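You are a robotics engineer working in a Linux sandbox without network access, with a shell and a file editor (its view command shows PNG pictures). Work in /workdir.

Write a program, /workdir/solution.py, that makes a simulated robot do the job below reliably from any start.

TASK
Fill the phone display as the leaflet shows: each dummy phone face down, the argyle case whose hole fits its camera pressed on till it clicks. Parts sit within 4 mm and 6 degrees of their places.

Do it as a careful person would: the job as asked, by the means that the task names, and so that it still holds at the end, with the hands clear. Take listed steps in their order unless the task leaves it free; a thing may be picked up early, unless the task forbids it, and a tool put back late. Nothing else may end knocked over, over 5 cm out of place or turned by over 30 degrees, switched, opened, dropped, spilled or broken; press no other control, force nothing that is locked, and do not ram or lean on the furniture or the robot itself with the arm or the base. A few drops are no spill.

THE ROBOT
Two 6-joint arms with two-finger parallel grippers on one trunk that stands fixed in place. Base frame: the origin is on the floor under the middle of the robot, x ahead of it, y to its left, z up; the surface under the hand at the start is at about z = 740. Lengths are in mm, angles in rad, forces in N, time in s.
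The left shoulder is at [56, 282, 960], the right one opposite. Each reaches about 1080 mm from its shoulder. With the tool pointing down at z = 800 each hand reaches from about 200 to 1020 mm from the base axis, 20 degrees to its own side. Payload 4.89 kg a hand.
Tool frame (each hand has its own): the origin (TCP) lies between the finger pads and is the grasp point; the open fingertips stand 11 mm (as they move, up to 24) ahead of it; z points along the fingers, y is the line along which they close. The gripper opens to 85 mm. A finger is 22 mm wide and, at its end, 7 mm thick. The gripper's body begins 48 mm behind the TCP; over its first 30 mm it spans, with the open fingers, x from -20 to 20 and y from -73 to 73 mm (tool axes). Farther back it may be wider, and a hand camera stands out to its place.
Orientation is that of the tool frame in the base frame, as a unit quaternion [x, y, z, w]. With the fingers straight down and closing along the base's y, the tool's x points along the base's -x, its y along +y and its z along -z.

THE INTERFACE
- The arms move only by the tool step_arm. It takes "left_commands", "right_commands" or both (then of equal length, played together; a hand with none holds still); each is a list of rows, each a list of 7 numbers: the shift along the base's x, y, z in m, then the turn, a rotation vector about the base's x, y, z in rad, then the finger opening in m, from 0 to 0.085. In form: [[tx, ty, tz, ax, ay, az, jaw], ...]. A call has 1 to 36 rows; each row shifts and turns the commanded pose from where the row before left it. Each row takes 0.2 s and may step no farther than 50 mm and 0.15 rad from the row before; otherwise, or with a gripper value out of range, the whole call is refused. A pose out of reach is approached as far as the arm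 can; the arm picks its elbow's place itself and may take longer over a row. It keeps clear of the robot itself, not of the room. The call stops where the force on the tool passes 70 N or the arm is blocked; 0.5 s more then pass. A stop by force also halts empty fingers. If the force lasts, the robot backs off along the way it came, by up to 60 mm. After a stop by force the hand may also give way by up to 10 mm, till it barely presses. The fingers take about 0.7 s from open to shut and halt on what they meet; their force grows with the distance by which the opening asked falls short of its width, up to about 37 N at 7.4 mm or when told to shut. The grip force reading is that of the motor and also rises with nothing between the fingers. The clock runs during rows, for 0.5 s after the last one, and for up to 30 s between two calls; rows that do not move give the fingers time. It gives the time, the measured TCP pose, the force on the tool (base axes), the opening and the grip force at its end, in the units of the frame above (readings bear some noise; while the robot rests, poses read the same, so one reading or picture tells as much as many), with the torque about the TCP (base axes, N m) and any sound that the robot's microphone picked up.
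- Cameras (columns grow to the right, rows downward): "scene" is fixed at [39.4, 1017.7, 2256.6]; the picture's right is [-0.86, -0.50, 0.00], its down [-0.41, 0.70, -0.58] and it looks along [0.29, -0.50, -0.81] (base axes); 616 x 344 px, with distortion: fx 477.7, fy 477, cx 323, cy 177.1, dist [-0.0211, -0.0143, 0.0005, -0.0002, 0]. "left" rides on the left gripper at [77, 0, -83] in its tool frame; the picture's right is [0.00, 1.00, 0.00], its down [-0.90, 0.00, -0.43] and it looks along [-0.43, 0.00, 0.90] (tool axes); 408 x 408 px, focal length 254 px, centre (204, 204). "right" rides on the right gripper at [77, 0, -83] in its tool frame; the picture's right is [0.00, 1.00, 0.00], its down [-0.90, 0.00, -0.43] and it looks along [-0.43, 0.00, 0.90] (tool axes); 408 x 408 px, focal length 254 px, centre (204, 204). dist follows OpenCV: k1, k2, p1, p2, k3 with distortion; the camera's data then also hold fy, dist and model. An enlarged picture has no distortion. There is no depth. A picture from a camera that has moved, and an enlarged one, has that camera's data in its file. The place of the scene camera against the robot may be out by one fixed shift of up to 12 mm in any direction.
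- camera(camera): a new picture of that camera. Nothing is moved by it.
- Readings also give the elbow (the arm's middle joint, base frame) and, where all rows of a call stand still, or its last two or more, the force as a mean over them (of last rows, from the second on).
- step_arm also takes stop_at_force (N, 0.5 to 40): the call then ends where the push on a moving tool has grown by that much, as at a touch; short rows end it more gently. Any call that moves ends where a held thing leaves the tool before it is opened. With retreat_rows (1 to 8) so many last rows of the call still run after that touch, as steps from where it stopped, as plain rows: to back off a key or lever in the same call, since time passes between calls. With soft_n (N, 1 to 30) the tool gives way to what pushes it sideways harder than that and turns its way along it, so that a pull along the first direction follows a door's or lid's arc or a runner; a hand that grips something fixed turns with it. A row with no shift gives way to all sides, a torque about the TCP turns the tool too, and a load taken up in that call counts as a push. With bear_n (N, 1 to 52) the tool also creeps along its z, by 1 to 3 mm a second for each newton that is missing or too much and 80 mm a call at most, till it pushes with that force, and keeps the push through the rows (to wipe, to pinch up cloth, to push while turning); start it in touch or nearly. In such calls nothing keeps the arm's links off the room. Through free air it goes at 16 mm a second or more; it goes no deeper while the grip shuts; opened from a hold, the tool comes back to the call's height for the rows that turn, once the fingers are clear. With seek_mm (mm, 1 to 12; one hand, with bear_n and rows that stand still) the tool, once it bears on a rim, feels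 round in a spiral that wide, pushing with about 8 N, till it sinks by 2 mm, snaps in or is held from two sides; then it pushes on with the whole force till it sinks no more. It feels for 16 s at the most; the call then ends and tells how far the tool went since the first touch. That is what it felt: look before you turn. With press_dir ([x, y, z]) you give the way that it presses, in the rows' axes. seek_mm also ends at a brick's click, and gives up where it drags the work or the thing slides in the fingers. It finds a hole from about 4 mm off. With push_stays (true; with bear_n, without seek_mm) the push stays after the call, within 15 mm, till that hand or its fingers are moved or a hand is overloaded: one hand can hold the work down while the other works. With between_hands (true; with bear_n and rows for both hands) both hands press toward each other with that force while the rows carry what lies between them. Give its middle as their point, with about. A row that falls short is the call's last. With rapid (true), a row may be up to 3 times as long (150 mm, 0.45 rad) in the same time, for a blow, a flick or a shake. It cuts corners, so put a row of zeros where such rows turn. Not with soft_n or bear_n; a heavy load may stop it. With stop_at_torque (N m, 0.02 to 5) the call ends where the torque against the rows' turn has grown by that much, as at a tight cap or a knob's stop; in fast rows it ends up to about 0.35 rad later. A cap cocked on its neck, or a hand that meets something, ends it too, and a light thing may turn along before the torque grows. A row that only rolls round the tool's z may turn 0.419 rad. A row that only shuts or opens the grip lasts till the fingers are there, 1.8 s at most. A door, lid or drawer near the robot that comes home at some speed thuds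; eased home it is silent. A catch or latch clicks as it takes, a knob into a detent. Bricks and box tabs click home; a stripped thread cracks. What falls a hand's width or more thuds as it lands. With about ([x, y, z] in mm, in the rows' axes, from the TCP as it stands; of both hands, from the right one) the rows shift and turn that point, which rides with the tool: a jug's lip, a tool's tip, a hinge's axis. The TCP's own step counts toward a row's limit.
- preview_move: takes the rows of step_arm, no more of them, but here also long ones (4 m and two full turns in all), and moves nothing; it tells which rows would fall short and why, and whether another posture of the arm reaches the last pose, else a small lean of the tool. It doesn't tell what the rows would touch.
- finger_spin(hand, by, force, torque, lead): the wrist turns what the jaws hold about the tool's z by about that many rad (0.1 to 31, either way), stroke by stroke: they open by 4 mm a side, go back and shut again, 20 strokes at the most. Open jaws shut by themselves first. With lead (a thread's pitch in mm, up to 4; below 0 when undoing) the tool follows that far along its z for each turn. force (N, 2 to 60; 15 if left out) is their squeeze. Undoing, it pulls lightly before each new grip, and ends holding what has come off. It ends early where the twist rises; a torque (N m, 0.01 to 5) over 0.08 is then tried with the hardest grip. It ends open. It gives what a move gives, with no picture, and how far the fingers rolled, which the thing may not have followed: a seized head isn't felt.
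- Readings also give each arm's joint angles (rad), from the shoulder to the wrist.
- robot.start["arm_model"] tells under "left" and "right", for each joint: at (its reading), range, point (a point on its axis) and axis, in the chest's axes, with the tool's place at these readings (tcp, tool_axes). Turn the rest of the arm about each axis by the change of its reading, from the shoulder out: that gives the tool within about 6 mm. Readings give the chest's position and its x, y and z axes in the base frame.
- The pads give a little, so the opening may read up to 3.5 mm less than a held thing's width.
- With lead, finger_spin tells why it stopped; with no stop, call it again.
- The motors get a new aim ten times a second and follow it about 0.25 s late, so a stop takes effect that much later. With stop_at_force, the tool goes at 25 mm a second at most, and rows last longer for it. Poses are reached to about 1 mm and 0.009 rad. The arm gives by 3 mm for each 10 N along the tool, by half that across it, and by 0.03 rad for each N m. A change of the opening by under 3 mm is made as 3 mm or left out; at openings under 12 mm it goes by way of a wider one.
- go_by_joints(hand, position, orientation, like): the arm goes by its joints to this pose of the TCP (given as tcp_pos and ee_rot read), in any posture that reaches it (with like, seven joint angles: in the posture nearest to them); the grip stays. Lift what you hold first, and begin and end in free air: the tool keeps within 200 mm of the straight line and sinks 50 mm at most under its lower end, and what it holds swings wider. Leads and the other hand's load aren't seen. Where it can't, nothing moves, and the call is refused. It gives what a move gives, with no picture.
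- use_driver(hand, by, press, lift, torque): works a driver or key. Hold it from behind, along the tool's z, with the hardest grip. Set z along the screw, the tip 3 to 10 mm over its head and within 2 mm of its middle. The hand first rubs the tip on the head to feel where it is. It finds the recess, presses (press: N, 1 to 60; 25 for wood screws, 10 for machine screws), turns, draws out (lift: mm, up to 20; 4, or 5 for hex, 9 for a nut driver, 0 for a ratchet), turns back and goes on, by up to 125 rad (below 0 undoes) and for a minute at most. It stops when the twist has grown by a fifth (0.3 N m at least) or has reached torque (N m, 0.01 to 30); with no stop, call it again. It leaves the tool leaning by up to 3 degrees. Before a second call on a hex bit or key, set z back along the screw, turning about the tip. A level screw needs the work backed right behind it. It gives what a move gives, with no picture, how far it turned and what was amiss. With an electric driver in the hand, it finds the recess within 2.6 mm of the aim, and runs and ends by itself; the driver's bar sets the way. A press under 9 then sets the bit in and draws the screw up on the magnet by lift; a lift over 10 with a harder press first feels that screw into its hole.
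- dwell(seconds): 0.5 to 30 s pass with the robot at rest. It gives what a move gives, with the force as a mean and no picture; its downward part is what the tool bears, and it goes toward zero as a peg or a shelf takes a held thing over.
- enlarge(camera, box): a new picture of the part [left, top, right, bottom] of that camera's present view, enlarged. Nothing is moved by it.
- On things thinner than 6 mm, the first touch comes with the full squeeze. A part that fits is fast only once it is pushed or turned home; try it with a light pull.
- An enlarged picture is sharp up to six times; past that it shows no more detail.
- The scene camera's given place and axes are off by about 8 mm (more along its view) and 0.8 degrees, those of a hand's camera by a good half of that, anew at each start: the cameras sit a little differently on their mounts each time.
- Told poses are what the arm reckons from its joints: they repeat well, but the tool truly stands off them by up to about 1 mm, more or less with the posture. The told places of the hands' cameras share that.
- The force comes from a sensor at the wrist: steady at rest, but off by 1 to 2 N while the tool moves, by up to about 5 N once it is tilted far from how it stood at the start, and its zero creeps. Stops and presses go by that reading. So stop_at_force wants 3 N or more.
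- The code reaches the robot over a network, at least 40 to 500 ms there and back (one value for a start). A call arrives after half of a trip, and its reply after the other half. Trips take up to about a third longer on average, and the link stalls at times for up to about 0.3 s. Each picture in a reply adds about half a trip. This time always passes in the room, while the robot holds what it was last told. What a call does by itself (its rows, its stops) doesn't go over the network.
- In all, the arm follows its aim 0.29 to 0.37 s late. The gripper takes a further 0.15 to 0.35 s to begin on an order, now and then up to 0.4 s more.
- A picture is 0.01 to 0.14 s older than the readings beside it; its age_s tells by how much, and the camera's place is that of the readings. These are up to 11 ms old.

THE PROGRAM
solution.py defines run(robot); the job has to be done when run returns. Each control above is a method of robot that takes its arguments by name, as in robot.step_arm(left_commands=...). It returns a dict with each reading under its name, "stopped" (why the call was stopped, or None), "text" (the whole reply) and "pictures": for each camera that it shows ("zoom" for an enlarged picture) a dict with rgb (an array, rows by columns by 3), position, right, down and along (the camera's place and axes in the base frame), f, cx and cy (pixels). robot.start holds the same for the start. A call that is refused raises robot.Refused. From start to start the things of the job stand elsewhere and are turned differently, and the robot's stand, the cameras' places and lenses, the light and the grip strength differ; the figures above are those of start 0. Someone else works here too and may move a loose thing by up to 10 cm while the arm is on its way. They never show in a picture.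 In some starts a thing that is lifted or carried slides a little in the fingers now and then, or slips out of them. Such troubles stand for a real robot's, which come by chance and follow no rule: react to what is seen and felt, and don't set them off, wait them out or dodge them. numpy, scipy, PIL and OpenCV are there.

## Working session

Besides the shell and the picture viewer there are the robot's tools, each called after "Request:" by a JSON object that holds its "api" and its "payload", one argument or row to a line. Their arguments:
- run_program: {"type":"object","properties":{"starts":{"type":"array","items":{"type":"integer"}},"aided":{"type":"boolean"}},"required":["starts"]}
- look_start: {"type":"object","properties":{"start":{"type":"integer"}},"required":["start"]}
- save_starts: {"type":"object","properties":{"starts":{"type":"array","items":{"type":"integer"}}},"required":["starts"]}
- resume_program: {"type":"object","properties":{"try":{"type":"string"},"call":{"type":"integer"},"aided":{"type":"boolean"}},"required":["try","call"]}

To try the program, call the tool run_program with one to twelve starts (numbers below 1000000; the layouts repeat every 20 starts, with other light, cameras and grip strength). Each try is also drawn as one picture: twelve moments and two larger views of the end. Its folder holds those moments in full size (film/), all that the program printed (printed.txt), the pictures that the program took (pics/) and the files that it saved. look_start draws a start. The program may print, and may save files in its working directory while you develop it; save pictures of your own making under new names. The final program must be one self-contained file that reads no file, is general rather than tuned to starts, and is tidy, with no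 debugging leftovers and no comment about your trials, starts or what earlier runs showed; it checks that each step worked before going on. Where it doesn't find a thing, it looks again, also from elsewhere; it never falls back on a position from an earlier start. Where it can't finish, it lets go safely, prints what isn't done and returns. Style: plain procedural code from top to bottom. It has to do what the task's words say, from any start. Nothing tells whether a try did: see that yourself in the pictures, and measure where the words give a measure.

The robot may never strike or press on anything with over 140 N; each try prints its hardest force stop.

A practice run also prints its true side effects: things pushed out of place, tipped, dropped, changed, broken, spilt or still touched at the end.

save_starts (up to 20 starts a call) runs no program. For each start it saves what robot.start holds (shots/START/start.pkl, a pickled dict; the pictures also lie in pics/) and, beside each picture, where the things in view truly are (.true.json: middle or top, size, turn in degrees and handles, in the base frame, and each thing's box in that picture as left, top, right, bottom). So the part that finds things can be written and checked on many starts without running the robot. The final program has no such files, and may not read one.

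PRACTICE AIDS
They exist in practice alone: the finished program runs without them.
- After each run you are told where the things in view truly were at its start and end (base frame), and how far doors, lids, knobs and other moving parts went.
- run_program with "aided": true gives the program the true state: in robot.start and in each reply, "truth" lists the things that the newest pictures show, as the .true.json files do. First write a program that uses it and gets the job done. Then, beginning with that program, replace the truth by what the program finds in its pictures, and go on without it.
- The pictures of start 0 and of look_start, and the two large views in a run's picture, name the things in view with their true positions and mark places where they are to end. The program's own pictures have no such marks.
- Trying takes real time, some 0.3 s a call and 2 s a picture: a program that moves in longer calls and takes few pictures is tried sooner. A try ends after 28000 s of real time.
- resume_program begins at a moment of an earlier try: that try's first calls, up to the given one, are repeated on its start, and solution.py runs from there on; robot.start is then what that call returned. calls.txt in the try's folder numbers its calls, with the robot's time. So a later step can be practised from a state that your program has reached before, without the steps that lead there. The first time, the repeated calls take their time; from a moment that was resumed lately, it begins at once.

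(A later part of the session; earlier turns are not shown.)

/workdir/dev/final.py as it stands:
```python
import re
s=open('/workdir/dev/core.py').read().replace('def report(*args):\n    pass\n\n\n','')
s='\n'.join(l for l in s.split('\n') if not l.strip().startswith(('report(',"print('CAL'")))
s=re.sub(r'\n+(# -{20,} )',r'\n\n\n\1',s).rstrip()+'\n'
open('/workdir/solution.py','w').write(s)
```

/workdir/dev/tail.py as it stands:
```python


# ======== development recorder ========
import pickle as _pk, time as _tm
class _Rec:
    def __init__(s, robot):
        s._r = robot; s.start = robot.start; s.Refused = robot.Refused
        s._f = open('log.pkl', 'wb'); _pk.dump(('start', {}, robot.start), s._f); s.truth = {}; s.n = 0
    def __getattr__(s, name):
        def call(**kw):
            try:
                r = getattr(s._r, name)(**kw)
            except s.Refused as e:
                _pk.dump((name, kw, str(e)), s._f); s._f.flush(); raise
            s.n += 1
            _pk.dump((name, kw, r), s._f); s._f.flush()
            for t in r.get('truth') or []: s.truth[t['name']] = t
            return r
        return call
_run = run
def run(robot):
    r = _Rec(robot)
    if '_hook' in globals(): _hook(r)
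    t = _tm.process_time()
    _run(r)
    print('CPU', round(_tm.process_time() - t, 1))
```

View /workdir/runs/032_start175973/film.png

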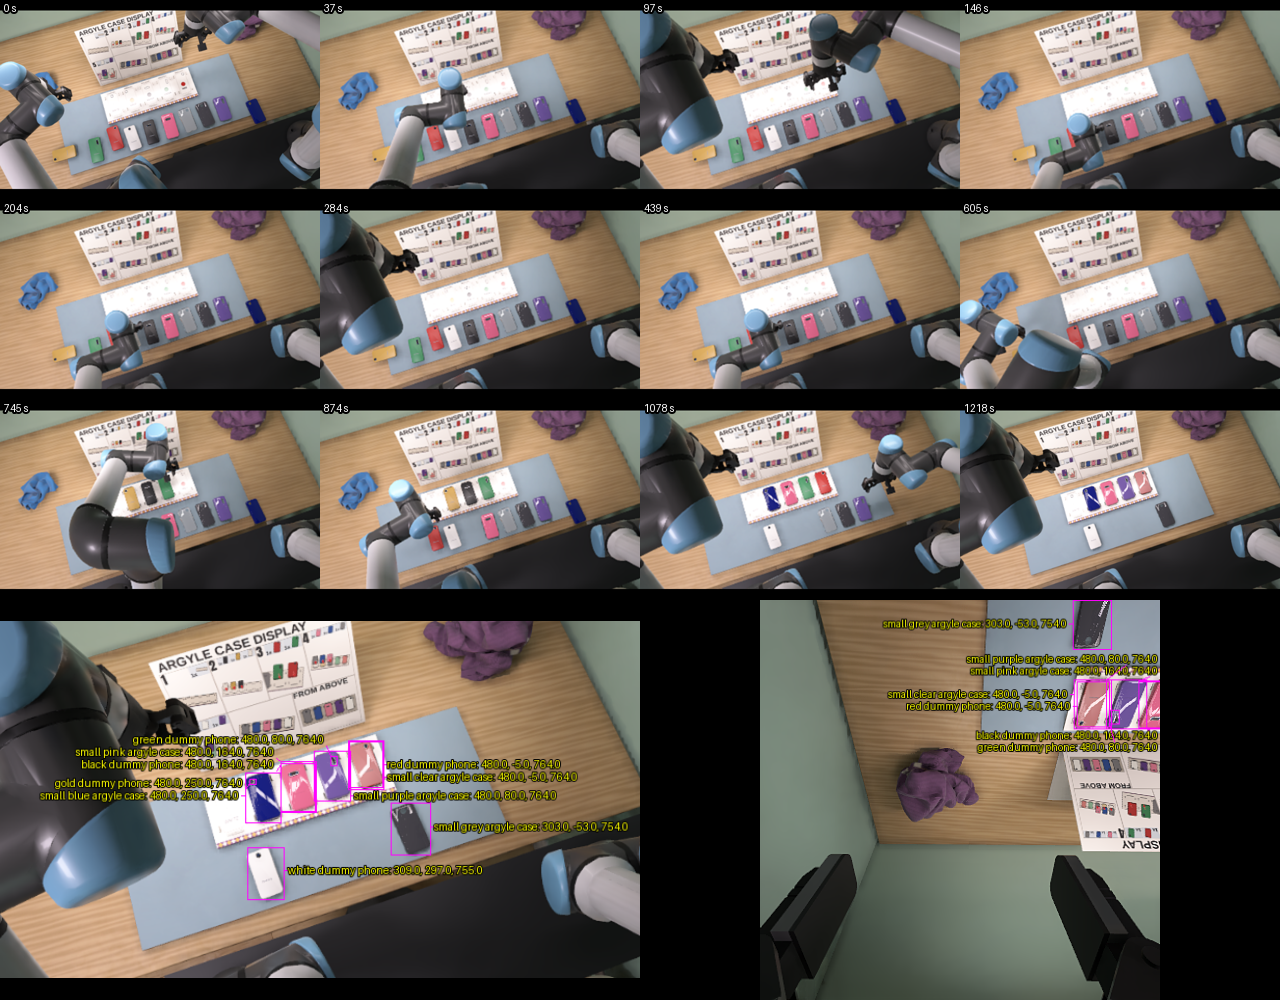

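```bash
cd /workdir && ls; ls src dev | head -80; wc -l src/*.py; cat build.sh; ls runs/032_start175973; ls runs/032_start175973/pics | wc -l
```

```text
__pycache__
build.sh
dev
pics
runs
shots
solution.py
src
start0
dev:
ba.py
common.py
core.py
ed.py
final.py
final_v1.py
final_v2.py
hook.py
inject.py
kin.py
logs.py
mont.py
offline.py
summ.py
tail.py

src:
1_head.py
2_motion.py
3_views.py
4_display.py
5_parts.py
6_plans.py
7_handling.py
9_main.py
  126 src/1_head.py
  169 src/2_motion.py
  109 src/3_views.py
  173 src/4_display.py
  307 src/5_parts.py
   83 src/6_plans.py
  221 src/7_handling.py
  126 src/9_main.py
 1314 total
#!/bin/bash
cd /workdir
cat src/[0-9]_*.py > dev/core.py
if [ "$1" = final ]; then python3 dev/final.py; else cat dev/core.py dev/hook.py dev/tail.py > solution.py; fi
python3 -m py_compile solution.py
calls.txt
film
film.png
pics
printed.txt
solution.py
382
```

```bash
cd /workdir && sed -n 1,450p solution.py
```

```text
"""Fill the argyle case display: seat five dummy phones, then click a case onto each.

Poses are 4 x 4 matrices in the base frame, lengths in mm, angles in degrees.
A part's frame lies in the middle of its underside, x toward its camera end.
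The display's frame lies in the middle of its plate, x away from the argyle band.
"""
import itertools

import cv2
import numpy as np
from scipy.optimize import least_squares
from scipy.spatial.transform import Rotation

# The leaflet: phones in their pockets from left to right, then their cases in the same order.
PHONES = ["white phone", "gold phone", "black phone", "green phone", "red phone"]
CASES = ["grey case", "blue case", "pink case", "purple case", "clear case"]
# Each pair's camera: middle, and half the straight length, along and across the part.
MARKS = [(43, 0, 0, 0), (43, 14, 0, 0), (31, 0, 0, 7.5), (32, -14, 7.5, 0), (43, -14, 0, 0)]
# Colours as tones (see below), relative to the mat.
TONES = {
    "white phone": (0.37, 0.16, -0.17), "gold phone": (-0.04, 0.39, -0.89), "black phone": (-0.7, 0.15, -0.1),
    "green phone": (-0.33, -0.57, -0.21), "red phone": (-0.45, 1.42, -0.83), "grey case": (-0.73, 0.16, -0.07),
    "blue case": (-1.21, -0.23, 1.49), "pink case": (-0.1, 1.11, -0.29), "purple case": (-0.37, 0.4, 0.44),
    "clear case": (-0.03, 0.08, -0.08)}
# The clear case takes on some of the colour of wood or of the red phone under it.
CLEAR_TINTS = [(0.0, 0.22, -0.3), (-0.05, 0.51, -0.33)]
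TONE_AXES = np.float32([[1 / 3, 1.5, -0.75], [1 / 3, -1.5, -0.75], [1 / 3, 0, 1.5]])
MAT_COLOUR = (100, 112, 122)
# Half length, half width, corner radius, and the side's profile as (inset, height).
PHONE_SHAPE = (55.0, 27.0, 8.0, [(1.6, 0.3), (0.6, 2.0), (0.0, 5.0), (0.15, 9.5), (0.9, 12.0)])
CASE_SHAPE = (57.0, 29.0, 10.0, [(0.2, 0.3), (0.0, 2.0), (0.1, 11.0), (0.9, 12.8)])
CLEAR_PANEL = (3.6, 12.3)

TABLE_Z = 740.0
MAT_THICKNESS, PLATE_THICKNESS = 8.0, 9.0
PLATE_HALF = (75.5, 220.0)
POCKET_X, POCKET_PITCH = 7.0, 85.0
MAT_X, MAT_HALF = -78.0, (165.0, 440.0)

HANDS = ("left", "right")
SIDE = {"left": 1, "right": -1}
CAMERA_IN_TOOL = np.array([77.0, 0.0, -83.0])
CAMERA_LEAN = 25.5
OPEN = 85.0
FINGER_ROOM = 11.0
# Enough for the full grip. Empty fingers that shut any farther would reach down into the mat.
SQUEEZE = 11.0
LOOK_HEIGHT = 110.0
CARRY_Z = TABLE_Z + 58.0

# How far a fit may shift and turn a part along its own axes.
FLAT = (5, 5, 0.7, 0.3, 0.3, 5)
LYING = (5, 5, 4, 4, 4, 5)
UNMOVED = (1.5, 1, 0.5, 0.5, 0.5, 1)
SLIPPED = (6, 1, 3, 1, 5, 1)
# How far from the model its edges are looked for, round by round.
WIDE, NARROW = (4.0, 2.5, 1.5, 1.0), (1.5, 1.0, 1.0)
LIKE_ENOUGH = 0.32


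class Trouble(Exception):
    """A step did not work out."""


# ---------------------------------------------------------------- geometry

def shift(x=0.0, y=0.0, z=0.0):
    pose = np.eye(4)
    pose[:3, 3] = x, y, z
    return pose


def turn(axis, degrees):
    pose = np.eye(4)
    pose[:3, :3] = Rotation.from_euler(axis, degrees, degrees=True).as_matrix()
    return pose


def nudge(step):
    """The pose for a shift (mm) and a rotation vector (degrees), given as six numbers."""
    pose = shift(*step[:3])
    pose[:3, :3] = Rotation.from_rotvec(np.radians(step[3:])).as_matrix()
    return pose


def inverse(pose):
    return np.linalg.inv(pose)


def apply(pose, points):
    return np.asarray(points, float) @ pose[:3, :3].T + pose[:3, 3]


def heading(pose):
    """The turn about the vertical, read from the y axis; it serves parts and tools alike."""
    return np.degrees(np.arctan2(-pose[0, 1], pose[1, 1]))


def wrap(degrees):
    return (degrees + 180.0) % 360.0 - 180.0


def level(x, y, z, yaw):
    return shift(x, y, z) @ turn("z", yaw)


def distance(a, b):
    return float(np.linalg.norm(a[:3, 3] - b[:3, 3]))


def outside(pose, half, points):
    """How far the points lie outside a rectangle of this half size, seen along its z; negative within."""
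    beyond = abs(apply(inverse(pose), points)[..., :2]) - half
    return np.linalg.norm(np.maximum(beyond, 0), axis=-1) + np.minimum(beyond.max(-1), 0)


def close(a, b, millimetres, degrees):
    return distance(a, b) < millimetres and abs(wrap(heading(a) - heading(b))) < degrees


def raised(pose, height):
    return shift(z=height) @ pose


DOWN = turn("y", 180)


# ---------------------------------------------------------------- arms

def tool(job, hand):
    pose = shift(*job["reading"][hand + "_tcp_pos"])
    pose[:3, :3] = Rotation.from_quat(job["reading"][hand + "_ee_rot"]).as_matrix()
    return pose


def opening(job, hand):
    return float(job["reading"][hand + "_gripper_width"])


def fingertip(width):
    """How far the fingertips stand ahead of the TCP at this opening."""
    return float(np.sqrt(57.0 ** 2 - (width / 2 - 5.5) ** 2) - 32.7)


def posture(job, hand, pose):
    """The arm's bearing, its span from shoulder to wrist, and the tool's roll against the wrist."""
    wrist = pose[:3, 3] - 242.0 * pose[:3, 2] - job["shoulder"][hand]
    radius = max(np.hypot(wrist[0], wrist[1]), 135.0)
    bearing = np.arctan2(wrist[1], wrist[0]) + SIDE[hand] * np.arcsin(134.0 / radius)
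    across = np.array([-np.sin(bearing), np.cos(bearing), 0.0])
    outward = np.cross(pose[:3, 2], across)
    outward /= np.linalg.norm(outward)
    joint = wrist - 100.0 * outward
    span = np.linalg.norm(joint - across * (joint @ across))
    roll = np.arctan2(-outward @ pose[:3, 1], -outward @ pose[:3, 0])
    return np.degrees(bearing), span, np.degrees(roll)


def in_reach(job, hand, *poses):
    for pose in poses:
        _, span, roll = posture(job, hand, pose)
        if not 160.0 < span < 806.0 or abs(roll) > 169.0:
            return False
    return True


def path(job, hand, start, goal, stride):
    """Poses from start to goal, straight except round the shoulder, that keep the wrist off its stop."""
    centre, t = job["shoulder"][hand], np.linspace(0, 1, 101)
    places = np.linspace(start[:3, 3], goal[:3, 3], len(t)) - centre
    radii = np.hypot(places[:, 0], places[:, 1])
    places[:, :2] *= np.maximum(1.0, min(radii[0], radii[-1], 360.0) / radii)[:, None]
    angles = np.degrees(np.arctan2(places[:, 1], places[:, 0]))
    ends, leans = [], []
    for pose in (start, goal):
        bearing, _, roll = posture(job, hand, pose)
        ends.append(bearing + roll + wrap(heading(pose) - bearing - roll))
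        leans.append((turn("z", -ends[-1]) @ pose)[:3, :3])
    yaws = angles + np.interp(t, (0, 1), ends - angles[[0, -1]])
    lean = Rotation.from_matrix(leans[1] @ leans[0].T).as_rotvec(degrees=True)
    effort = np.cumsum(np.maximum(np.linalg.norm(np.diff(places, axis=0), axis=1) / stride,
                                  (abs(np.diff(yaws)) + np.linalg.norm(lean) * t[1]) / 8.0 + 1e-6))
    count = int(np.ceil(effort[-1]))
    paces = np.ones(count) if count < 3 else np.r_[0.35, 0.7, np.ones(count - 2), 0.7, 0.35]
    poses = [start]
    for part in np.interp(np.cumsum(paces) / paces.sum() * effort[-1], np.r_[0, effort], t):
        pose = level(*(centre + [np.interp(part, t, axis) for axis in places.T]), np.interp(part, t, yaws))
        pose[:3, :3] = (pose @ nudge(np.r_[0, 0, 0, part * lean]))[:3, :3] @ leans[0]
        poses.append(pose)
    return poses


def rows_along(poses, jaw):
    rows = []
    for a, b in zip(poses, poses[1:]):
        spin = Rotation.from_matrix(b[:3, :3] @ a[:3, :3].T).as_rotvec()
        rows.append([float(v) for v in (*(b[:3, 3] - a[:3, 3]) / 1000, *spin, jaw / 1000)])
    return rows


def still(job, hand, count):
    return [[0.0] * 6 + [job["jaw"][hand] / 1000]] * count


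def play(job, hand, rows, **options):
    """Run the rows; give the reason if they were stopped."""
    for first in range(0, len(rows), 36):
        job["reading"] = job["robot"].step_arm(**{hand + "_commands": rows[first:first + 36]}, **options)
        job["clicked"] |= "heard: snap" in job["reading"]["text"]
        if job["reading"]["stopped"]:
            return job["reading"]["stopped"]
    return None


def set_jaw(job, hand, width):
    job["jaw"][hand] = float(width)
    play(job, hand, still(job, hand, 2))


def glide(job, hand, goal, stride=45.0, **options):
    rows = rows_along(path(job, hand, tool(job, hand), goal, stride), job["jaw"][hand])
    return play(job, hand, rows + still(job, hand, 1), **options)


def go(job, hand, goal, stride=45.0, within=2.0):
    """Move through free air, and correct until the tool is there."""
    for _ in range(3):
        stopped = glide(job, hand, goal, stride)
        if stopped:
            raise Trouble(f"the {hand} arm was stopped: {stopped}")
        if distance(tool(job, hand), goal) < within:
            return
    if distance(tool(job, hand), goal) > within + 3.0:
        raise Trouble(f"the {hand} arm fell short")


def touch(job, hand, goal, stride=2.5, force=3.5):
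    """Go slowly toward the goal; tell whether the tool met something on the way."""
    return glide(job, hand, goal, stride, stop_at_force=force) is not None


def rise(job, hand, z):
    """Go straight up to this height, or as far toward it as the arm reaches."""
    for _ in range(4):
        here = tool(job, hand)
        lift = z - here[2, 3]
        while lift > 3.0 and posture(job, hand, shift(z=lift) @ here)[1] > 812.0:
            lift -= 5.0
        if lift <= 3.0:
            return
        glide(job, hand, shift(z=lift) @ here, 30.0)


def route_clear(job, hand, goals):
    """Ask the robot whether the arm can pass through these poses in turn."""
    poses = [tool(job, hand)]
    for goal in goals:
        way = path(job, hand, poses[-1], goal, 45.0)
        poses += way[:0:-(len(way) // 9 + 1)][::-1]
    try:
        reply = job["robot"].preview_move(**{hand + "_commands": rows_along(poses, OPEN)})
    except job["robot"].Refused:
        return False
    return "fall short" not in reply["text"]


def park_pose(hand):
    return shift(400.0, 330.0 * SIDE[hand], TABLE_Z + 610.0) @ turn("y", -10) @ DOWN


def draw_back(job, hand):
    """Leave the start pose: over the leaflet, but out from under the wall shelf before going higher."""
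    rise(job, hand, TABLE_Z + 320.0)
    here = tool(job, hand)
    go(job, hand, shift(x=park_pose(hand)[0, 3] - here[0, 3]) @ here, within=5.0)


def park(job, hand):
    if distance(tool(job, hand), park_pose(hand)) > 10.0:
        rise(job, hand, TABLE_Z + 110.0)
        go(job, hand, park_pose(hand), within=5.0)


def take_turn(job, hand):
    """Make room for this arm: the other one waits high above its own side."""
    park(job, HANDS[1 - HANDS.index(hand)])
    job["active"] = hand


def travel(job, hand, goal):
    """Bring the empty hand to a pose above the things on the table."""
    take_turn(job, hand)
    rise(job, hand, min(goal[2, 3], TABLE_Z + 110.0))
    go(job, hand, goal)


# ---------------------------------------------------------------- pictures

def tones(rgb):
    """Log brightness and two colour differences, which shadow and exposure hardly change."""
    return np.log(np.asarray(rgb, np.float32) + 20.0) @ TONE_AXES


def project(view, points):
    """Pixel coordinates (column, row) of points, with the pixels' middles at whole numbers."""
    local = apply(inverse(view["camera"]), points)
    return view["centre"] + view["f"] * local[..., :2] / np.maximum(local[..., 2:], 1.0)


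def unproject(view, pixels, z):
    """Where the rays through these pixels meet the level plane at height z."""
    flat = (np.asarray(pixels, float) - view["centre"]) / view["f"]
    rays = np.concatenate([flat, np.ones_like(flat[..., :1])], -1) @ view["camera"][:3, :3].T
    eye = view["camera"][:3, 3]
    return eye + rays * (z - eye[2]) / np.minimum(rays[..., 2:], -0.05)


def sample(view, layer, points):
    """The picture's layer at these points (rows x columns x 3), and which of them are in view."""
    pixels = project(view, points).astype(np.float32)
    values = cv2.remap(view[layer], pixels, None, cv2.INTER_LINEAR, borderMode=cv2.BORDER_REPLICATE)
    return values, cv2.remap(view["free"], pixels, None, cv2.INTER_NEAREST) > 0


def grid(pose, half_x, half_y, step):
    xs, ys = (np.arange(-round(half / step), round(half / step) + 1) * step for half in (half_x, half_y))
    return apply(pose, np.stack(np.broadcast_arrays(xs[:, None], ys[None, :], 0.0), -1))


def blot_out(view, points):
    """Mark the outline of a convex body as hiding whatever lies behind it."""
    hull = cv2.convexHull(np.clip(project(view, points), -5000, 5000).round().astype(np.int32))
    cv2.fillConvexPoly(view["free"], hull, 0)


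def blot_out_gripper(view, width):
    tip, inner = fingertip(width), width / 2
    for side in (1, -1):
        pad = [(12, inner - 0.5, inner + 8, tip + 1), (12, inner - 0.5, inner + 12, tip - 38)]
        finger = [(14, inner + 5, inner + 15, tip - 18), (15, inner - 1, inner + 28, tip - 45)]
        links = [(20, inner - 2, inner + 30, tip - 42), (20, inner - 15, 66, -55)]
        for sections in (pad, finger, links):
            corners = [(sign * x, side * y, z) for x, near, far, z in sections
                       for y in (near, far) for sign in (1, -1)]
            blot_out(view, apply(view["tool"], corners))
    body = list(itertools.product((-20, 20), (-45, 45), (-55, -75)))
    blot_out(view, apply(view["tool"], body))


def footprints(job, leave_out=None):
    """The top and half size of the display and of each part whose place is known."""
    parts = [(pose @ shift(z=13.0), shape(name)[:2]) for name, pose in job["parts"].items() if name != leave_out]
    return parts + [(job["display"], PLATE_HALF)]


def look(job, hand):
    picture = job["robot"].camera(camera=hand)["pictures"][hand]
    told = shift(*picture["position"])
    told[:3, :3] = Rotation.from_matrix(np.array([picture[k] for k in ("right", "down", "along")]).T).as_matrix()
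    rgb = np.ascontiguousarray(picture["rgb"], np.float32)
    smooth = cv2.GaussianBlur(rgb, (0, 0), 0.6)
    view = {"told": told, "camera": told @ nudge(job["mount"][hand]), "tool": tool(job, hand),
            "f": float(picture["f"]), "centre": np.array([picture["cx"], picture["cy"]]) - 0.5,
            "rgb": rgb, "smooth": smooth, "tones": tones(smooth), "free": np.full(rgb.shape[:2], 255, np.uint8)}
    blot_out_gripper(view, opening(job, hand))
    if job["mat"] is not None:
        spots = grid(job["mat"], MAT_HALF[0] - 15, MAT_HALF[1] - 15, 6.0)
        values, seen = sample(view, "tones", spots)
        for pose, half in footprints(job):
            seen &= outside(pose, half, spots) > 10.0
        if seen.sum() > 40:
            job["mat tone"][hand] = np.median(values[seen], 0)
    view["tones"] -= job["mat tone"][hand]
    return view


def viewpoint(job, hand, target, height, yaw=0.0, leans=(0, 10, 20, 30, 40)):
    """A pose in reach that shows the target clear of the fingers, from as nearly above as can be."""
    for lean in leans:
        pose = turn("z", yaw) @ turn("y", CAMERA_LEAN - 12 - lean) @ DOWN
        eye = target + apply(turn("z", yaw) @ turn("y", -lean), [0, 0, height])
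        pose[:3, 3] = eye - pose[:3, :3] @ CAMERA_IN_TOOL
        if in_reach(job, hand, pose):
            return pose
    return None


def lookout(job, target, height, hands):
    """The first of these hands that can get a steep view of the target, with its pose; or None."""
    for leans, hand in itertools.product(((0, 10, 20), (-10, 30, 40, 50)), hands):
        pose = viewpoint(job, hand, target, height, 0.0, leans)
        if pose is not None:
            return hand, pose
    return None


def look_at(job, target, height, hand=None):
    """Take a picture of the target: with this hand if it can, else with the nearer one."""
    hands = sorted(HANDS, key=lambda h: (h != hand, np.linalg.norm(target - job["shoulder"][h])))
    choice = lookout(job, target, height, hands)
    if choice is None:
        raise Trouble("no camera can get a view of it")
    travel(job, *choice)
    return look(job, choice[0])


# ---------------------------------------------------------------- the display

def pocket(index):
    return shift(POCKET_X, POCKET_PITCH * (2 - index))


def display_print(points):
    """The colours of the empty display and the mat round it, at points in the display's frame."""
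    x, y = points[..., 0], points[..., 1]
    rgb = np.empty(x.shape + (3,), np.float32)
    rgb[:] = (205, 197, 192)
    band = x < -64.3
    diamond = abs(x + 69.9) / 5.6 + abs((y + 5) % 10 - 5) / 5.0 < 1
    rgb[band & ~diamond] = (115, 62, 108)
    rgb[band & diamond & ((y + 5) % 20 > 10)] = (190, 130, 45)
    dots = [(195, 190, 192), (190, 150, 75), (30, 28, 32), (60, 135, 85), (170, 40, 35)]
    for index, colour in enumerate(dots):
        radius = np.hypot(x - 1.3, y - pocket(index)[1, 3])
        rgb[radius < 10.2] = (80, 75, 75)
        rgb[radius < 9.8] = colour
    rgb[(abs(x) > PLATE_HALF[0]) | (abs(y) > PLATE_HALF[1])] = MAT_COLOUR
    return rgb


def print_patch(x, y, half_x, half_y, step):
    fine = display_print(grid(shift(x, y), half_x, half_y, step / 4))
    return np.ascontiguousarray(cv2.GaussianBlur(fine, (0, 0), 3.0)[::4, ::4])


def spot_display(view, seated_parts):
    """Match the display, with what is seated in it, against a picture from afar; give the match and the pose."""
    step, z = 4.0, TABLE_Z + MAT_THICKNESS + PLATE_THICKNESS
    model = tones(print_patch(0, 0, 88, 240, step))
    spots = grid(np.eye(4), 88, 240, step)
    for name in sorted(seated_parts, key=list(TONES).index):
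        model[outside(pocket(place_of(name)), shape(name)[:2], spots) < 0] = tones(MAT_COLOUR) + TONES[name]
    best = (-1.0, None)
    for yaw in range(-44, 45, 2):
        area = level(650.0, view["tool"][1, 3] / 2, z, yaw)
        points = grid(area, 560, 720, step)
        image, seen = sample(view, "tones", points)
        image[~seen] = np.median(image[seen], 0)
        scores = cv2.matchTemplate(image, model, cv2.TM_CCOEFF_NORMED)
        _, score, _, (column, row) = cv2.minMaxLoc(np.nan_to_num(scores))
```

```bash
cd /workdir && sed -n 450,890p solution.py
```

```text
        _, score, _, (column, row) = cv2.minMaxLoc(np.nan_to_num(scores))
        if score > best[0]:
            best = (score, level(*points[row + len(model) // 2, column + model.shape[1] // 2], yaw))
    return best


def peak(scores):
    """The highest score and its place (row, column) to a fraction of a cell, or None at the border."""
    _, score, _, (column, row) = cv2.minMaxLoc(np.nan_to_num(scores))
    if not (0 < row < scores.shape[0] - 1 and 0 < column < scores.shape[1] - 1):
        return 0.0, None
    lines = (scores[row - 1:row + 2, column], scores[row, column - 1:column + 2])
    return score, np.array([row, column]) + [0.5 * (a - c) / min(a - 2 * b + c, -1e-6) for a, b, c in lines]


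def relief(rgb):
    """The slopes of brightness and of blue against yellow, which glare and shadow hardly change."""
    return np.concatenate(np.gradient(tones(rgb)[..., ::2], axis=(0, 1)), -1)


def match_print(view, display, slack):
    """Find the dots and pieces of the band near where they should be; give their places and pixels.

    The band repeats every 20 mm, so it takes part only in a narrow search.
    """
    step = 0.5
    patches = [(1.3, pocket(index)[1, 3], 13, 13) for index in range(5)]
    if slack < 10:
        patches += [(-67.0, y, 7, 10) for y in range(-195, 196, 15)]
    places, pixels = [], []
    for x, y, half_x, half_y in patches:
        image, seen = sample(view, "smooth", grid(display @ shift(x, y), half_x + slack, half_y + slack, step))
        model = print_patch(x, y, half_x, half_y, step)
        score, cell = peak(cv2.matchTemplate(relief(image), relief(model), cv2.TM_CCOEFF_NORMED))
        if score < 0.5:
            continue
        row, column = cell.round().astype(int)
        if seen[row:row + model.shape[0], column:column + model.shape[1]].all():
            places.append([x, y, 0.0])
            pixels.append(project(view, apply(display, [*(cell * step - slack + [x, y]), 0.0])))
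    return np.reshape(places, (-1, 3)), np.reshape(pixels, (-1, 2))


def calibrate(job, hand):
    """Learn how the hand's camera truly sits on its mount, and where the display is, from several views."""
    display = job["display"]
    target = apply(display, [-40.0, 100.0 * SIDE[hand], 0.0])
    views = []
    for yaw, height, leans in [(0, 260, (0, 10, 20)), (0, 190, (40, 30)), (75, 190, (10, 20, 30, 0)),
                               (-75, 190, (10, 20, 30, 0)), (0, 190, (-10, 0, 10, 20))]:
        for back in (0, 40, 80):
            pose = viewpoint(job, hand, target - [back, 0, 0], height, heading(display) + yaw, leans)
            if pose is not None:
                travel(job, hand, pose)
                views.append(look(job, hand))
                break
    start = np.r_[job["mount"][hand], display[:3, 3], heading(display)]
    spread = np.r_[5, 5, 5, 0.7, 0.7, 0.7, 50, 50, 10, 10]
    best = start

    def misses(values):
        errors = [0.3 * (values - start) / spread]
        for view, (places, pixels) in zip(views, matches):
            view["camera"] = view["told"] @ nudge(values[:6])
            errors.append((project(view, apply(level(*values[6:]), places)) - pixels).ravel())
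        return np.concatenate(errors)

    for slack in (30, 6, 3):
        matches = [match_print(view, level(*best[6:]), slack) for view in views]
        best = least_squares(misses, best, loss="cauchy", f_scale=max(0.4, slack / 10)).x
        errors = abs(misses(best)[len(best):])
    if sum(len(places) >= 5 for places, _ in matches) < 4 or np.median(errors) > 0.5:
        raise Trouble(f"the {hand} camera could not make out the display's print")
    job["mount"][hand], job["display"] = best[:6], level(*best[6:])


def track_display(job, view):
    """Measure the display anew by its print in this view; tell whether it was there."""
    start = job["display"]
    spread = np.array([3, 3, 1.5, 2])
    step = np.zeros(4)

    def misses(values):
        errors = project(view, apply(start @ level(*values), places)) - pixels
        return np.r_[errors.ravel(), 0.3 * values / spread]

    for slack in (7, 2):
        places, pixels = match_print(view, start @ level(*step), slack)
        if len(places) < 4:
            return False
        step = least_squares(misses, step, loss="cauchy", f_scale=0.5).x
    if np.median(abs(misses(step))) > 0.6:
        return False
    job["display"] = start @ level(*step)
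    return True


def find_display(job):
    """Spot the display from high up, trying other angles if need be."""
    for yaw, pitch in ((0, 0), (0, -15), (30, 0), (30, 10)):
        found = []
        for hand in HANDS:
            go(job, hand, park_pose(hand) @ turn("z", yaw * SIDE[hand]) @ turn("y", pitch), within=5.0)
            found.append(spot_display(look(job, hand), job["done"]))
        score, display = max(found, key=lambda match: match[0])
        if score > 0.5:
            job["display"] = display
            return
    raise Trouble("the display was not found")


def follow_display(job, view):
    if not track_display(job, view):
        job["display lost"] = True
        raise Trouble("the display is not where it was")


def find_display_again(job):
    """Spot the display anew in case it was moved; what is seated in it has gone along."""
    for hand in HANDS:
        park(job, hand)
    try:
        find_display(job)
    except Trouble as trouble:
        print(f"From afar {trouble}.")
    follow_display(job, look_at(job, apply(job["display"], [-60.0, 0, 0]), 200.0))
    job["display lost"] = False
    job["parts"].update({name: job["display"] @ pocket(place_of(name)) for name in job["done"]})


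# ---------------------------------------------------------------- seeing the parts

def shape(name):
    return PHONE_SHAPE if name in PHONES else CASE_SHAPE


def place_of(name):
    return (PHONES + CASES).index(name) % 5


def rounded(half_x, half_y, radius, spacing):
    """Points round a rectangle with rounded corners, and their outward normals."""
    cores, angles = [], []
    for quarter, signs in enumerate([(1, 1), (-1, 1), (-1, -1), (1, -1)]):
        corner = np.multiply(signs, (half_x, half_y))
        side = corner * ((-2, 0) if quarter % 2 == 0 else (0, -2))
        count = round(np.linalg.norm(side) / spacing)
        cores += [corner] * 3 + [corner + side * (k + 0.5) / count for k in range(count)]
        angles += [90 * quarter + a for a in [15, 45, 75] + [90] * count]
    normals = np.stack([np.cos(np.radians(angles)), np.sin(np.radians(angles)), np.zeros(len(angles))], 1)
    return np.c_[cores, np.zeros(len(cores))] + radius * normals, normals


def mark(name, margin=0.0):
    """The rim of a phone's camera or a case's hole, grown by a margin."""
    x, y, half_x, half_y = MARKS[place_of(name)]
    radius = (4.0 if half_x or half_y else 5.5) + (1.5 if name in CASES else 0.0)
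    points, normals = rounded(half_x, half_y, radius + margin, 4.0)
    return points + [x, y, 13.5 if name in PHONES else 12.5], normals


def probes(view, name, pose, marked=True):
    """Where the part shows edges in this view: its outline, the rim of its top face, and its mark.

    Each row holds a point and its outward normal in the part's frame; how much a fall in brightness,
    a rise in brightness and a change of colour count there; and the side (0 to 3) or the mark (4).
    """
    length, width, radius, profile = shape(name)
    points, normals = rounded(length - radius, width - radius, radius, 4.5)
    sides = np.round(np.arctan2(normals[:, 1], normals[:, 0] * 1.01) / (np.pi / 2)) % 4
    rings = np.array([points - inset * normals + [0, 0, height] for inset, height in profile])
    eye = apply(inverse(pose), view["camera"][:3, 3])
    leans = ((rings - eye) * normals).sum(-1) / np.maximum(eye[2] - rings[..., 2], 1.0)
    outline = rings[leans.argmax(0), np.arange(len(points))]
    table = np.c_[outline, normals, np.ones((len(points), 3)), sides]
    if name in PHONES:
        wall = (leans.max(0) - leans[-1]) * view["f"] > 2.0
        crease = np.c_[rings[-1], normals, np.tile([1, 0, 0], (len(points), 1)), sides]
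        table[wall, 6] = 0.0
        table = np.vstack([table, crease[wall]])
    if name == "clear case":
        panel = points - CLEAR_PANEL[0] * normals + [0, 0, CLEAR_PANEL[1]]
        table = np.vstack([table, np.c_[panel, table[:, 3:]]])
    if marked:
        points, normals = mark(name)
        table = np.vstack([table, np.c_[points, normals, np.tile([1, 1, 1, 4], (len(points), 1))]])
    return table


def find_edges(view, pose, table, reach):
    """Look across each probe for the nearest strong edge, up to about reach mm away.

    Gives the probes' normals in the picture (pixels per mm), the edges' offsets (mm) and strengths
    (0 to 1), and which probes are in view.
    """
    points, normals, weights = table[:, :3], table[:, 3:6], table[:, 6:9]
    pixels = project(view, apply(pose, points))
    along = project(view, apply(pose, points + np.cross([0, 0, 1], normals))) - pixels
    outward = project(view, apply(pose, points + normals)) - pixels
    along /= np.linalg.norm(along, axis=1, keepdims=True) + 1e-9
    outward -= along * (outward * along).sum(1, keepdims=True)
    scale = np.linalg.norm(outward, axis=1, keepdims=True) + 1e-9
    half = int(2 * reach * min(np.median(scale), 4.0)) + 4
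    steps = np.arange(-half, half + 1) / 2
    lines = (pixels[:, None] + steps[:, None] * (outward / scale)[:, None]).astype(np.float32)
    seen = cv2.remap(view["free"], lines, None, cv2.INTER_NEAREST).all(1)
    profiles = sum(cv2.remap(view["smooth"], lines + np.float32(k * along[:, None]), None, cv2.INTER_LINEAR)
                   for k in (-2, -1, 0, 1, 2)) / 5
    profiles = profiles / (profiles.mean(1, keepdims=True) + 20.0) @ TONE_AXES
    change = profiles[:, 4:] - profiles[:, :-4]
    kinds = [np.minimum(change[..., 0], 0), np.maximum(change[..., 0], 0), np.linalg.norm(change[..., 1:], axis=-1)]
    change = np.linalg.norm(np.stack(kinds, -1) * weights[:, None], axis=-1)
    before, middle, after = change[:, :-2], change[:, 1:-1], change[:, 2:]
    peaks = middle * (middle > before) * (middle >= after) * seen[:, None]
    offsets = (steps[3:-3] + 0.25 * (before - after) / np.minimum(before - 2 * middle + after, -1e-6)) / scale
    best = (np.arange(len(points)), np.argmax(np.sqrt(peaks) / (1 + (offsets / reach) ** 2), 1))
    return outward, np.where(peaks[best] > 0, offsets[best], 0.0), peaks[best] / (peaks[best] + 0.15), seen


def fit(views, name, start, spread, reaches=WIDE, marked=True):
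    """Move the part onto the edges in these views; spread tells how far it may shift and turn."""
    step, stiffness = np.zeros(6), np.diag(1.0 / np.square(spread))
    for reach in reaches:
        pose = start @ nudge(step)
        trials = [start @ nudge(step + small) for small in 0.1 * np.eye(6)]
        slopes, offsets, weights = [], [], []
        for view in views:
            table = probes(view, name, pose, marked)
            outward, offset, strength, _ = find_edges(view, pose, table, reach)
            pixels = [project(view, apply(trial, table[:, :3])) for trial in [pose] + trials]
            squares = (outward ** 2).sum(1) + 1e-9
            slopes.append((((pixels[1:] - pixels[0]) * outward).sum(-1) / squares).T / 0.1)
            offsets.append(offset)
            weights.append(strength * squares)
        slopes, offsets, weights = np.vstack(slopes), np.concatenate(offsets), np.concatenate(weights)
        change = np.zeros(6)
        for tolerance in (reach, reach / 2, reach / 3, reach / 3):
            weighted = slopes.T * weights / (1 + ((slopes @ change - offsets) / tolerance) ** 2)
            change = np.linalg.solve(weighted @ slopes + stiffness, weighted @ offsets - stiffness @ step)
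        step += change
    return start @ nudge(step)


def edge_strengths(view, name, pose, slack):
    """How strong an edge each probe in view meets where this pose has it: for the four sides and the mark."""
    table = probes(view, name, pose)
    reach = slack * (0.3 + 0.7 * distance(view["camera"], pose) / view["f"])
    _, offsets, strengths, seen = find_edges(view, pose, table, reach)
    strengths = strengths / (1 + (offsets / reach) ** 4)
    groups = [strengths[seen & (table[:, 9] == group)] for group in range(5)]
    return [np.r_[group, np.zeros(max(0, 5 - len(group)))] for group in groups]


def agreement(views, name, pose):
    """A keen measure for comparing poses that differ by little."""
    return float(np.mean([group.mean() for view in views for group in edge_strengths(view, name, pose, 1.0)]))


def refine(views, name, start, spread):
    """The best of several fits from round this pose, lest an edge close by mislead one of them."""
    poses = [fit(views, name, start @ shift(x, y), spread, NARROW)
             for x, y in ((0, 0), (2.5, 0), (-2.5, 0), (0, 2.5), (0, -2.5))]
    return max(poses + [fit(views, name, start, spread)], key=lambda pose: agreement(views, name, pose))


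def clarity(view, name, pose):
    """How clearly the front, left, back and right show along most of their length (0 to about 1)."""
    allowance = 1.5 if name == "clear case" else 1.0
    return allowance * np.array([np.median(side) for side in edge_strengths(view, name, pose, 1.8)[:4]])


def support(view, name, pose):
    sides = clarity(view, name, pose)
    return float(np.sqrt(sides.min() * sides.prod() ** 0.25))


def outlined(view, name, pose):
    """Whether at least three sides show where a part is expected."""
    return np.sort(clarity(view, name, pose))[1] > 0.3


def face(pose):
    return grid(pose @ shift(z=12.0), 45, 20, 3.0)


def colour_miss(view, name, pose):
    """How far the colour within the outline is from this part's; about 1 is the limit of likeness."""
    values, seen = sample(view, "tones", face(pose))
    if seen.mean() < 0.3:
        return np.inf
    misses = []
    for wanted in np.array([TONES[name]] + CLEAR_TINTS * (name == "clear case")):
        allowed = np.r_[0.3 + 0.35 * abs(wanted[0]), [0.05 + 0.3 * np.linalg.norm(wanted[1:])] * 2]
        misses.append(np.linalg.norm((np.median(values[seen], 0) - wanted) / allowed))
    return float(min(misses))


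def mark_contrast(view, name, pose):
    """How much the camera or hole stands out at the place where this pose has it. Glints are left out."""
    zones = []
    for margins in ((-3.5, -2.7, -2.0), (-1.0, -0.5), (2.0, 2.7, 3.5)):
        values, seen = sample(view, "tones", apply(pose, [mark(name, margin)[0] for margin in margins]))
        if name in CASES:
            seen &= values[..., 0] < 0.2
        if seen.mean() < 0.3:
            return 0.0
        zones.append(np.median(values[seen], 0) * (0.5, 1, 1))
    return float(np.linalg.norm(zones[0] - zones[2]) + np.linalg.norm(zones[1] - zones[2]))


def orient(views, name, pose):
    """Turn the pose so that x points to the camera end."""
    turned = pose @ turn("z", 180)
    lead = sum(mark_contrast(view, name, pose) - mark_contrast(view, name, turned) for view in views)
    return pose if lead >= 0 else turned


def rectangles(view):
    """Level poses of everything in the view that has about the outline of a part."""
    step, z = 2.0, TABLE_Z + MAT_THICKNESS
    middle = unproject(view, view["centre"] - [0, 40], z)
    half = 0.95 * np.linalg.norm(middle - view["camera"][:3, 3])
    found = []
    for yaw in range(0, 180, 5):
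        points = grid(level(*middle[:2], z + 9.0, yaw), half, half, step)
        image, seen = sample(view, "tones", points)
        score = cv2.blur(np.float32(seen), (29, 57)) > 0.9
        for axis, offset, length in ((0, 28, 15), (1, 14, 39)):
            change = np.roll(image, 1, axis) - np.roll(image, -1, axis)
            kernel = (lambda n: (n, 1)) if axis == 0 else (lambda n: (1, n))
            change = np.linalg.norm(cv2.blur(change, kernel(7)), axis=-1)
            change = cv2.dilate(change / (change + 0.15), np.ones(kernel(3)))
            change = np.exp(cv2.blur(np.log(change + 0.02), kernel(length)))
            score = score * np.roll(change, offset, axis) * np.roll(change, -offset, axis)
        score = cv2.GaussianBlur(score, (0, 0), 1.0) ** 0.25
        for row, column in np.argwhere((score > 0.35) & (score == cv2.dilate(score, np.ones((9, 9))))):
            found.append((score[row, column], *points[row, column, :2], yaw))
    found, poses = np.reshape(sorted(found, reverse=True), (-1, 4)), []
    while len(found):
        poses.append(level(*found[0, 1:3], z, found[0, 3]))
        found = found[np.linalg.norm(found[:, 1:3] - found[0, 1:3], axis=1) > 20.0]
    return poses


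def likeness(view, name, pose):
    """How well outline, colour and mark agree that this part lies at this pose (0 to about 1)."""
    contrast = mark_contrast(view, name, pose)
    colour = np.exp(-colour_miss(view, name, pose) ** 2 / 2)
    return float(support(view, name, pose) * colour * contrast / (contrast + 0.05))


def ground(job, pose):
    """The height of the display, the mat or the table under the middle of this pose."""
    for top, half in ((job["display"], PLATE_HALF), (job["mat"], MAT_HALF)):
        if outside(top, half, pose[:3, 3]) < 0:
            return top[2, 3]
    return job["mat"][2, 3] - MAT_THICKNESS


def at_height(view, pose, z):
    """The level pose at this height whose top shows at the same place in the view."""
    x, y, _ = unproject(view, project(view, apply(pose, [0, 0, 12.0])), z + 12.0)
    return level(x, y, z, heading(pose))


def failures(job, name, pose):
    """How often the part was gone for in vain at about this place."""
    return sum(other == name and distance(pose, place) < 15.0 for other, place in job["tried"])


def recognise(job, views, sought):
    """The pose of each part that shows in these views: where it was, or anywhere if it is sought.

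    The leaflet behind the mat shows pictures of the parts, so nothing is looked for there.
    """
    guesses = []
    for view in views:
        outlines = [at_height(view, pose, ground(job, pose)) for pose in rectangles(view)
                    if (inverse(job["mat"]) @ pose)[0, 3] < MAT_HALF[0] + 15.0]
        starts = [(name, pose, reaches) for name, pose in job["parts"].items() for reaches in (NARROW, WIDE)]
        for name, start, reaches in starts + list(itertools.product(sought, outlines, [WIDE])):
            if colour_miss(view, name, start) < 1.3:
                pose = orient([view], name, fit([view], name, start, LYING, reaches, marked=False))
                if pose[2, 3] > ground(job, pose) - 8.0:
                    guesses.append((likeness(view, name, pose), name, pose))
    found = {}
    for quality, name, pose in sorted(guesses, key=lambda guess: -guess[0] * 0.75 ** failures(job, *guess[1:])):
        taken = sum((outside(other, shape(name)[:2], face(pose)) < 0).mean() for other in found.values())
        if quality > LIKE_ENOUGH and name not in found and taken < 0.3:
            found[name] = pose
    return found


def note_parts(job, views):
    """Note where the loose parts lie. One that was last seen outside these views is left as it was."""
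    hidden = [name for name, pose in job["parts"].items()
              if all(sample(view, "tones", face(pose))[1].mean() < 0.8 for view in views)]
    sought = [name for name in PHONES + CASES if name not in job["done"] and name not in hidden]
    found = {name: pose for name, pose in recognise(job, views, sought).items() if name in sought}
    job["parts"].update(found)
    return found


def survey(job, x, height):
    """Look over the whole table, along a line this far from the display."""
    stops = [(apply(job["display"], [x, y * SIDE[hand], 0]), hand) for hand in HANDS for y in (400, 130)]
    return note_parts(job, [look_at(job, target, height, hand) for target, hand in stops
                            if lookout(job, target, height, HANDS)])


def search(job, name):
    """Find a part that is not where it was thought to be: first round that place, then everywhere."""
    last = job["parts"].pop(name, None)
    if last is not None:
        for offset, height in (((0, 0, 0), 300.0), ((-50, 70, 0), 250.0), ((-50, -70, 0), 250.0)):
            target = last[:3, 3] + offset
            if lookout(job, target, height, HANDS) and name in note_parts(job, [look_at(job, target, height)]):
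                return
    for x, height in ((-140, 380), (-30, 330), (-190, 280)):
        if name in survey(job, x, height):
            return
    raise Trouble(f"the {name} was not found")


def locate(job, views, name, guess):
    """The exact pose from several views: flat on the mat, table or display, or leaning on something."""
    x, y, _ = apply(guess, [0, 0, 12.0])
    mat_z = job["mat"][2, 3]
    starts = [(level(x, y, mat_z + step, heading(guess)), FLAT, 1.06)
              for step in (0.0, -MAT_THICKNESS, PLATE_THICKNESS)] + [(guess, LYING, 1.0)]
    for height, lean in itertools.product((10, 20, 30), ((8, 0), (-8, 0), (0, 7), (0, -7))):
        starts.append((level(x, y, mat_z + height, heading(guess)) @ turn("xy", lean) @ shift(z=-12.0), LYING, 1.0))
    poses = [fit(views, name, start, spread) for start, spread, _ in starts]
    scores = [agreement(views, name, pose) * favour for pose, (_, _, favour) in zip(poses, starts)]
    best = int(np.argmax(scores))
    return refine(views, name, poses[best], starts[best][1])


# ---------------------------------------------------------------- choosing arm and grip

def grip_pose(width, along, pitch, flip=0, clearance=2.5):
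```

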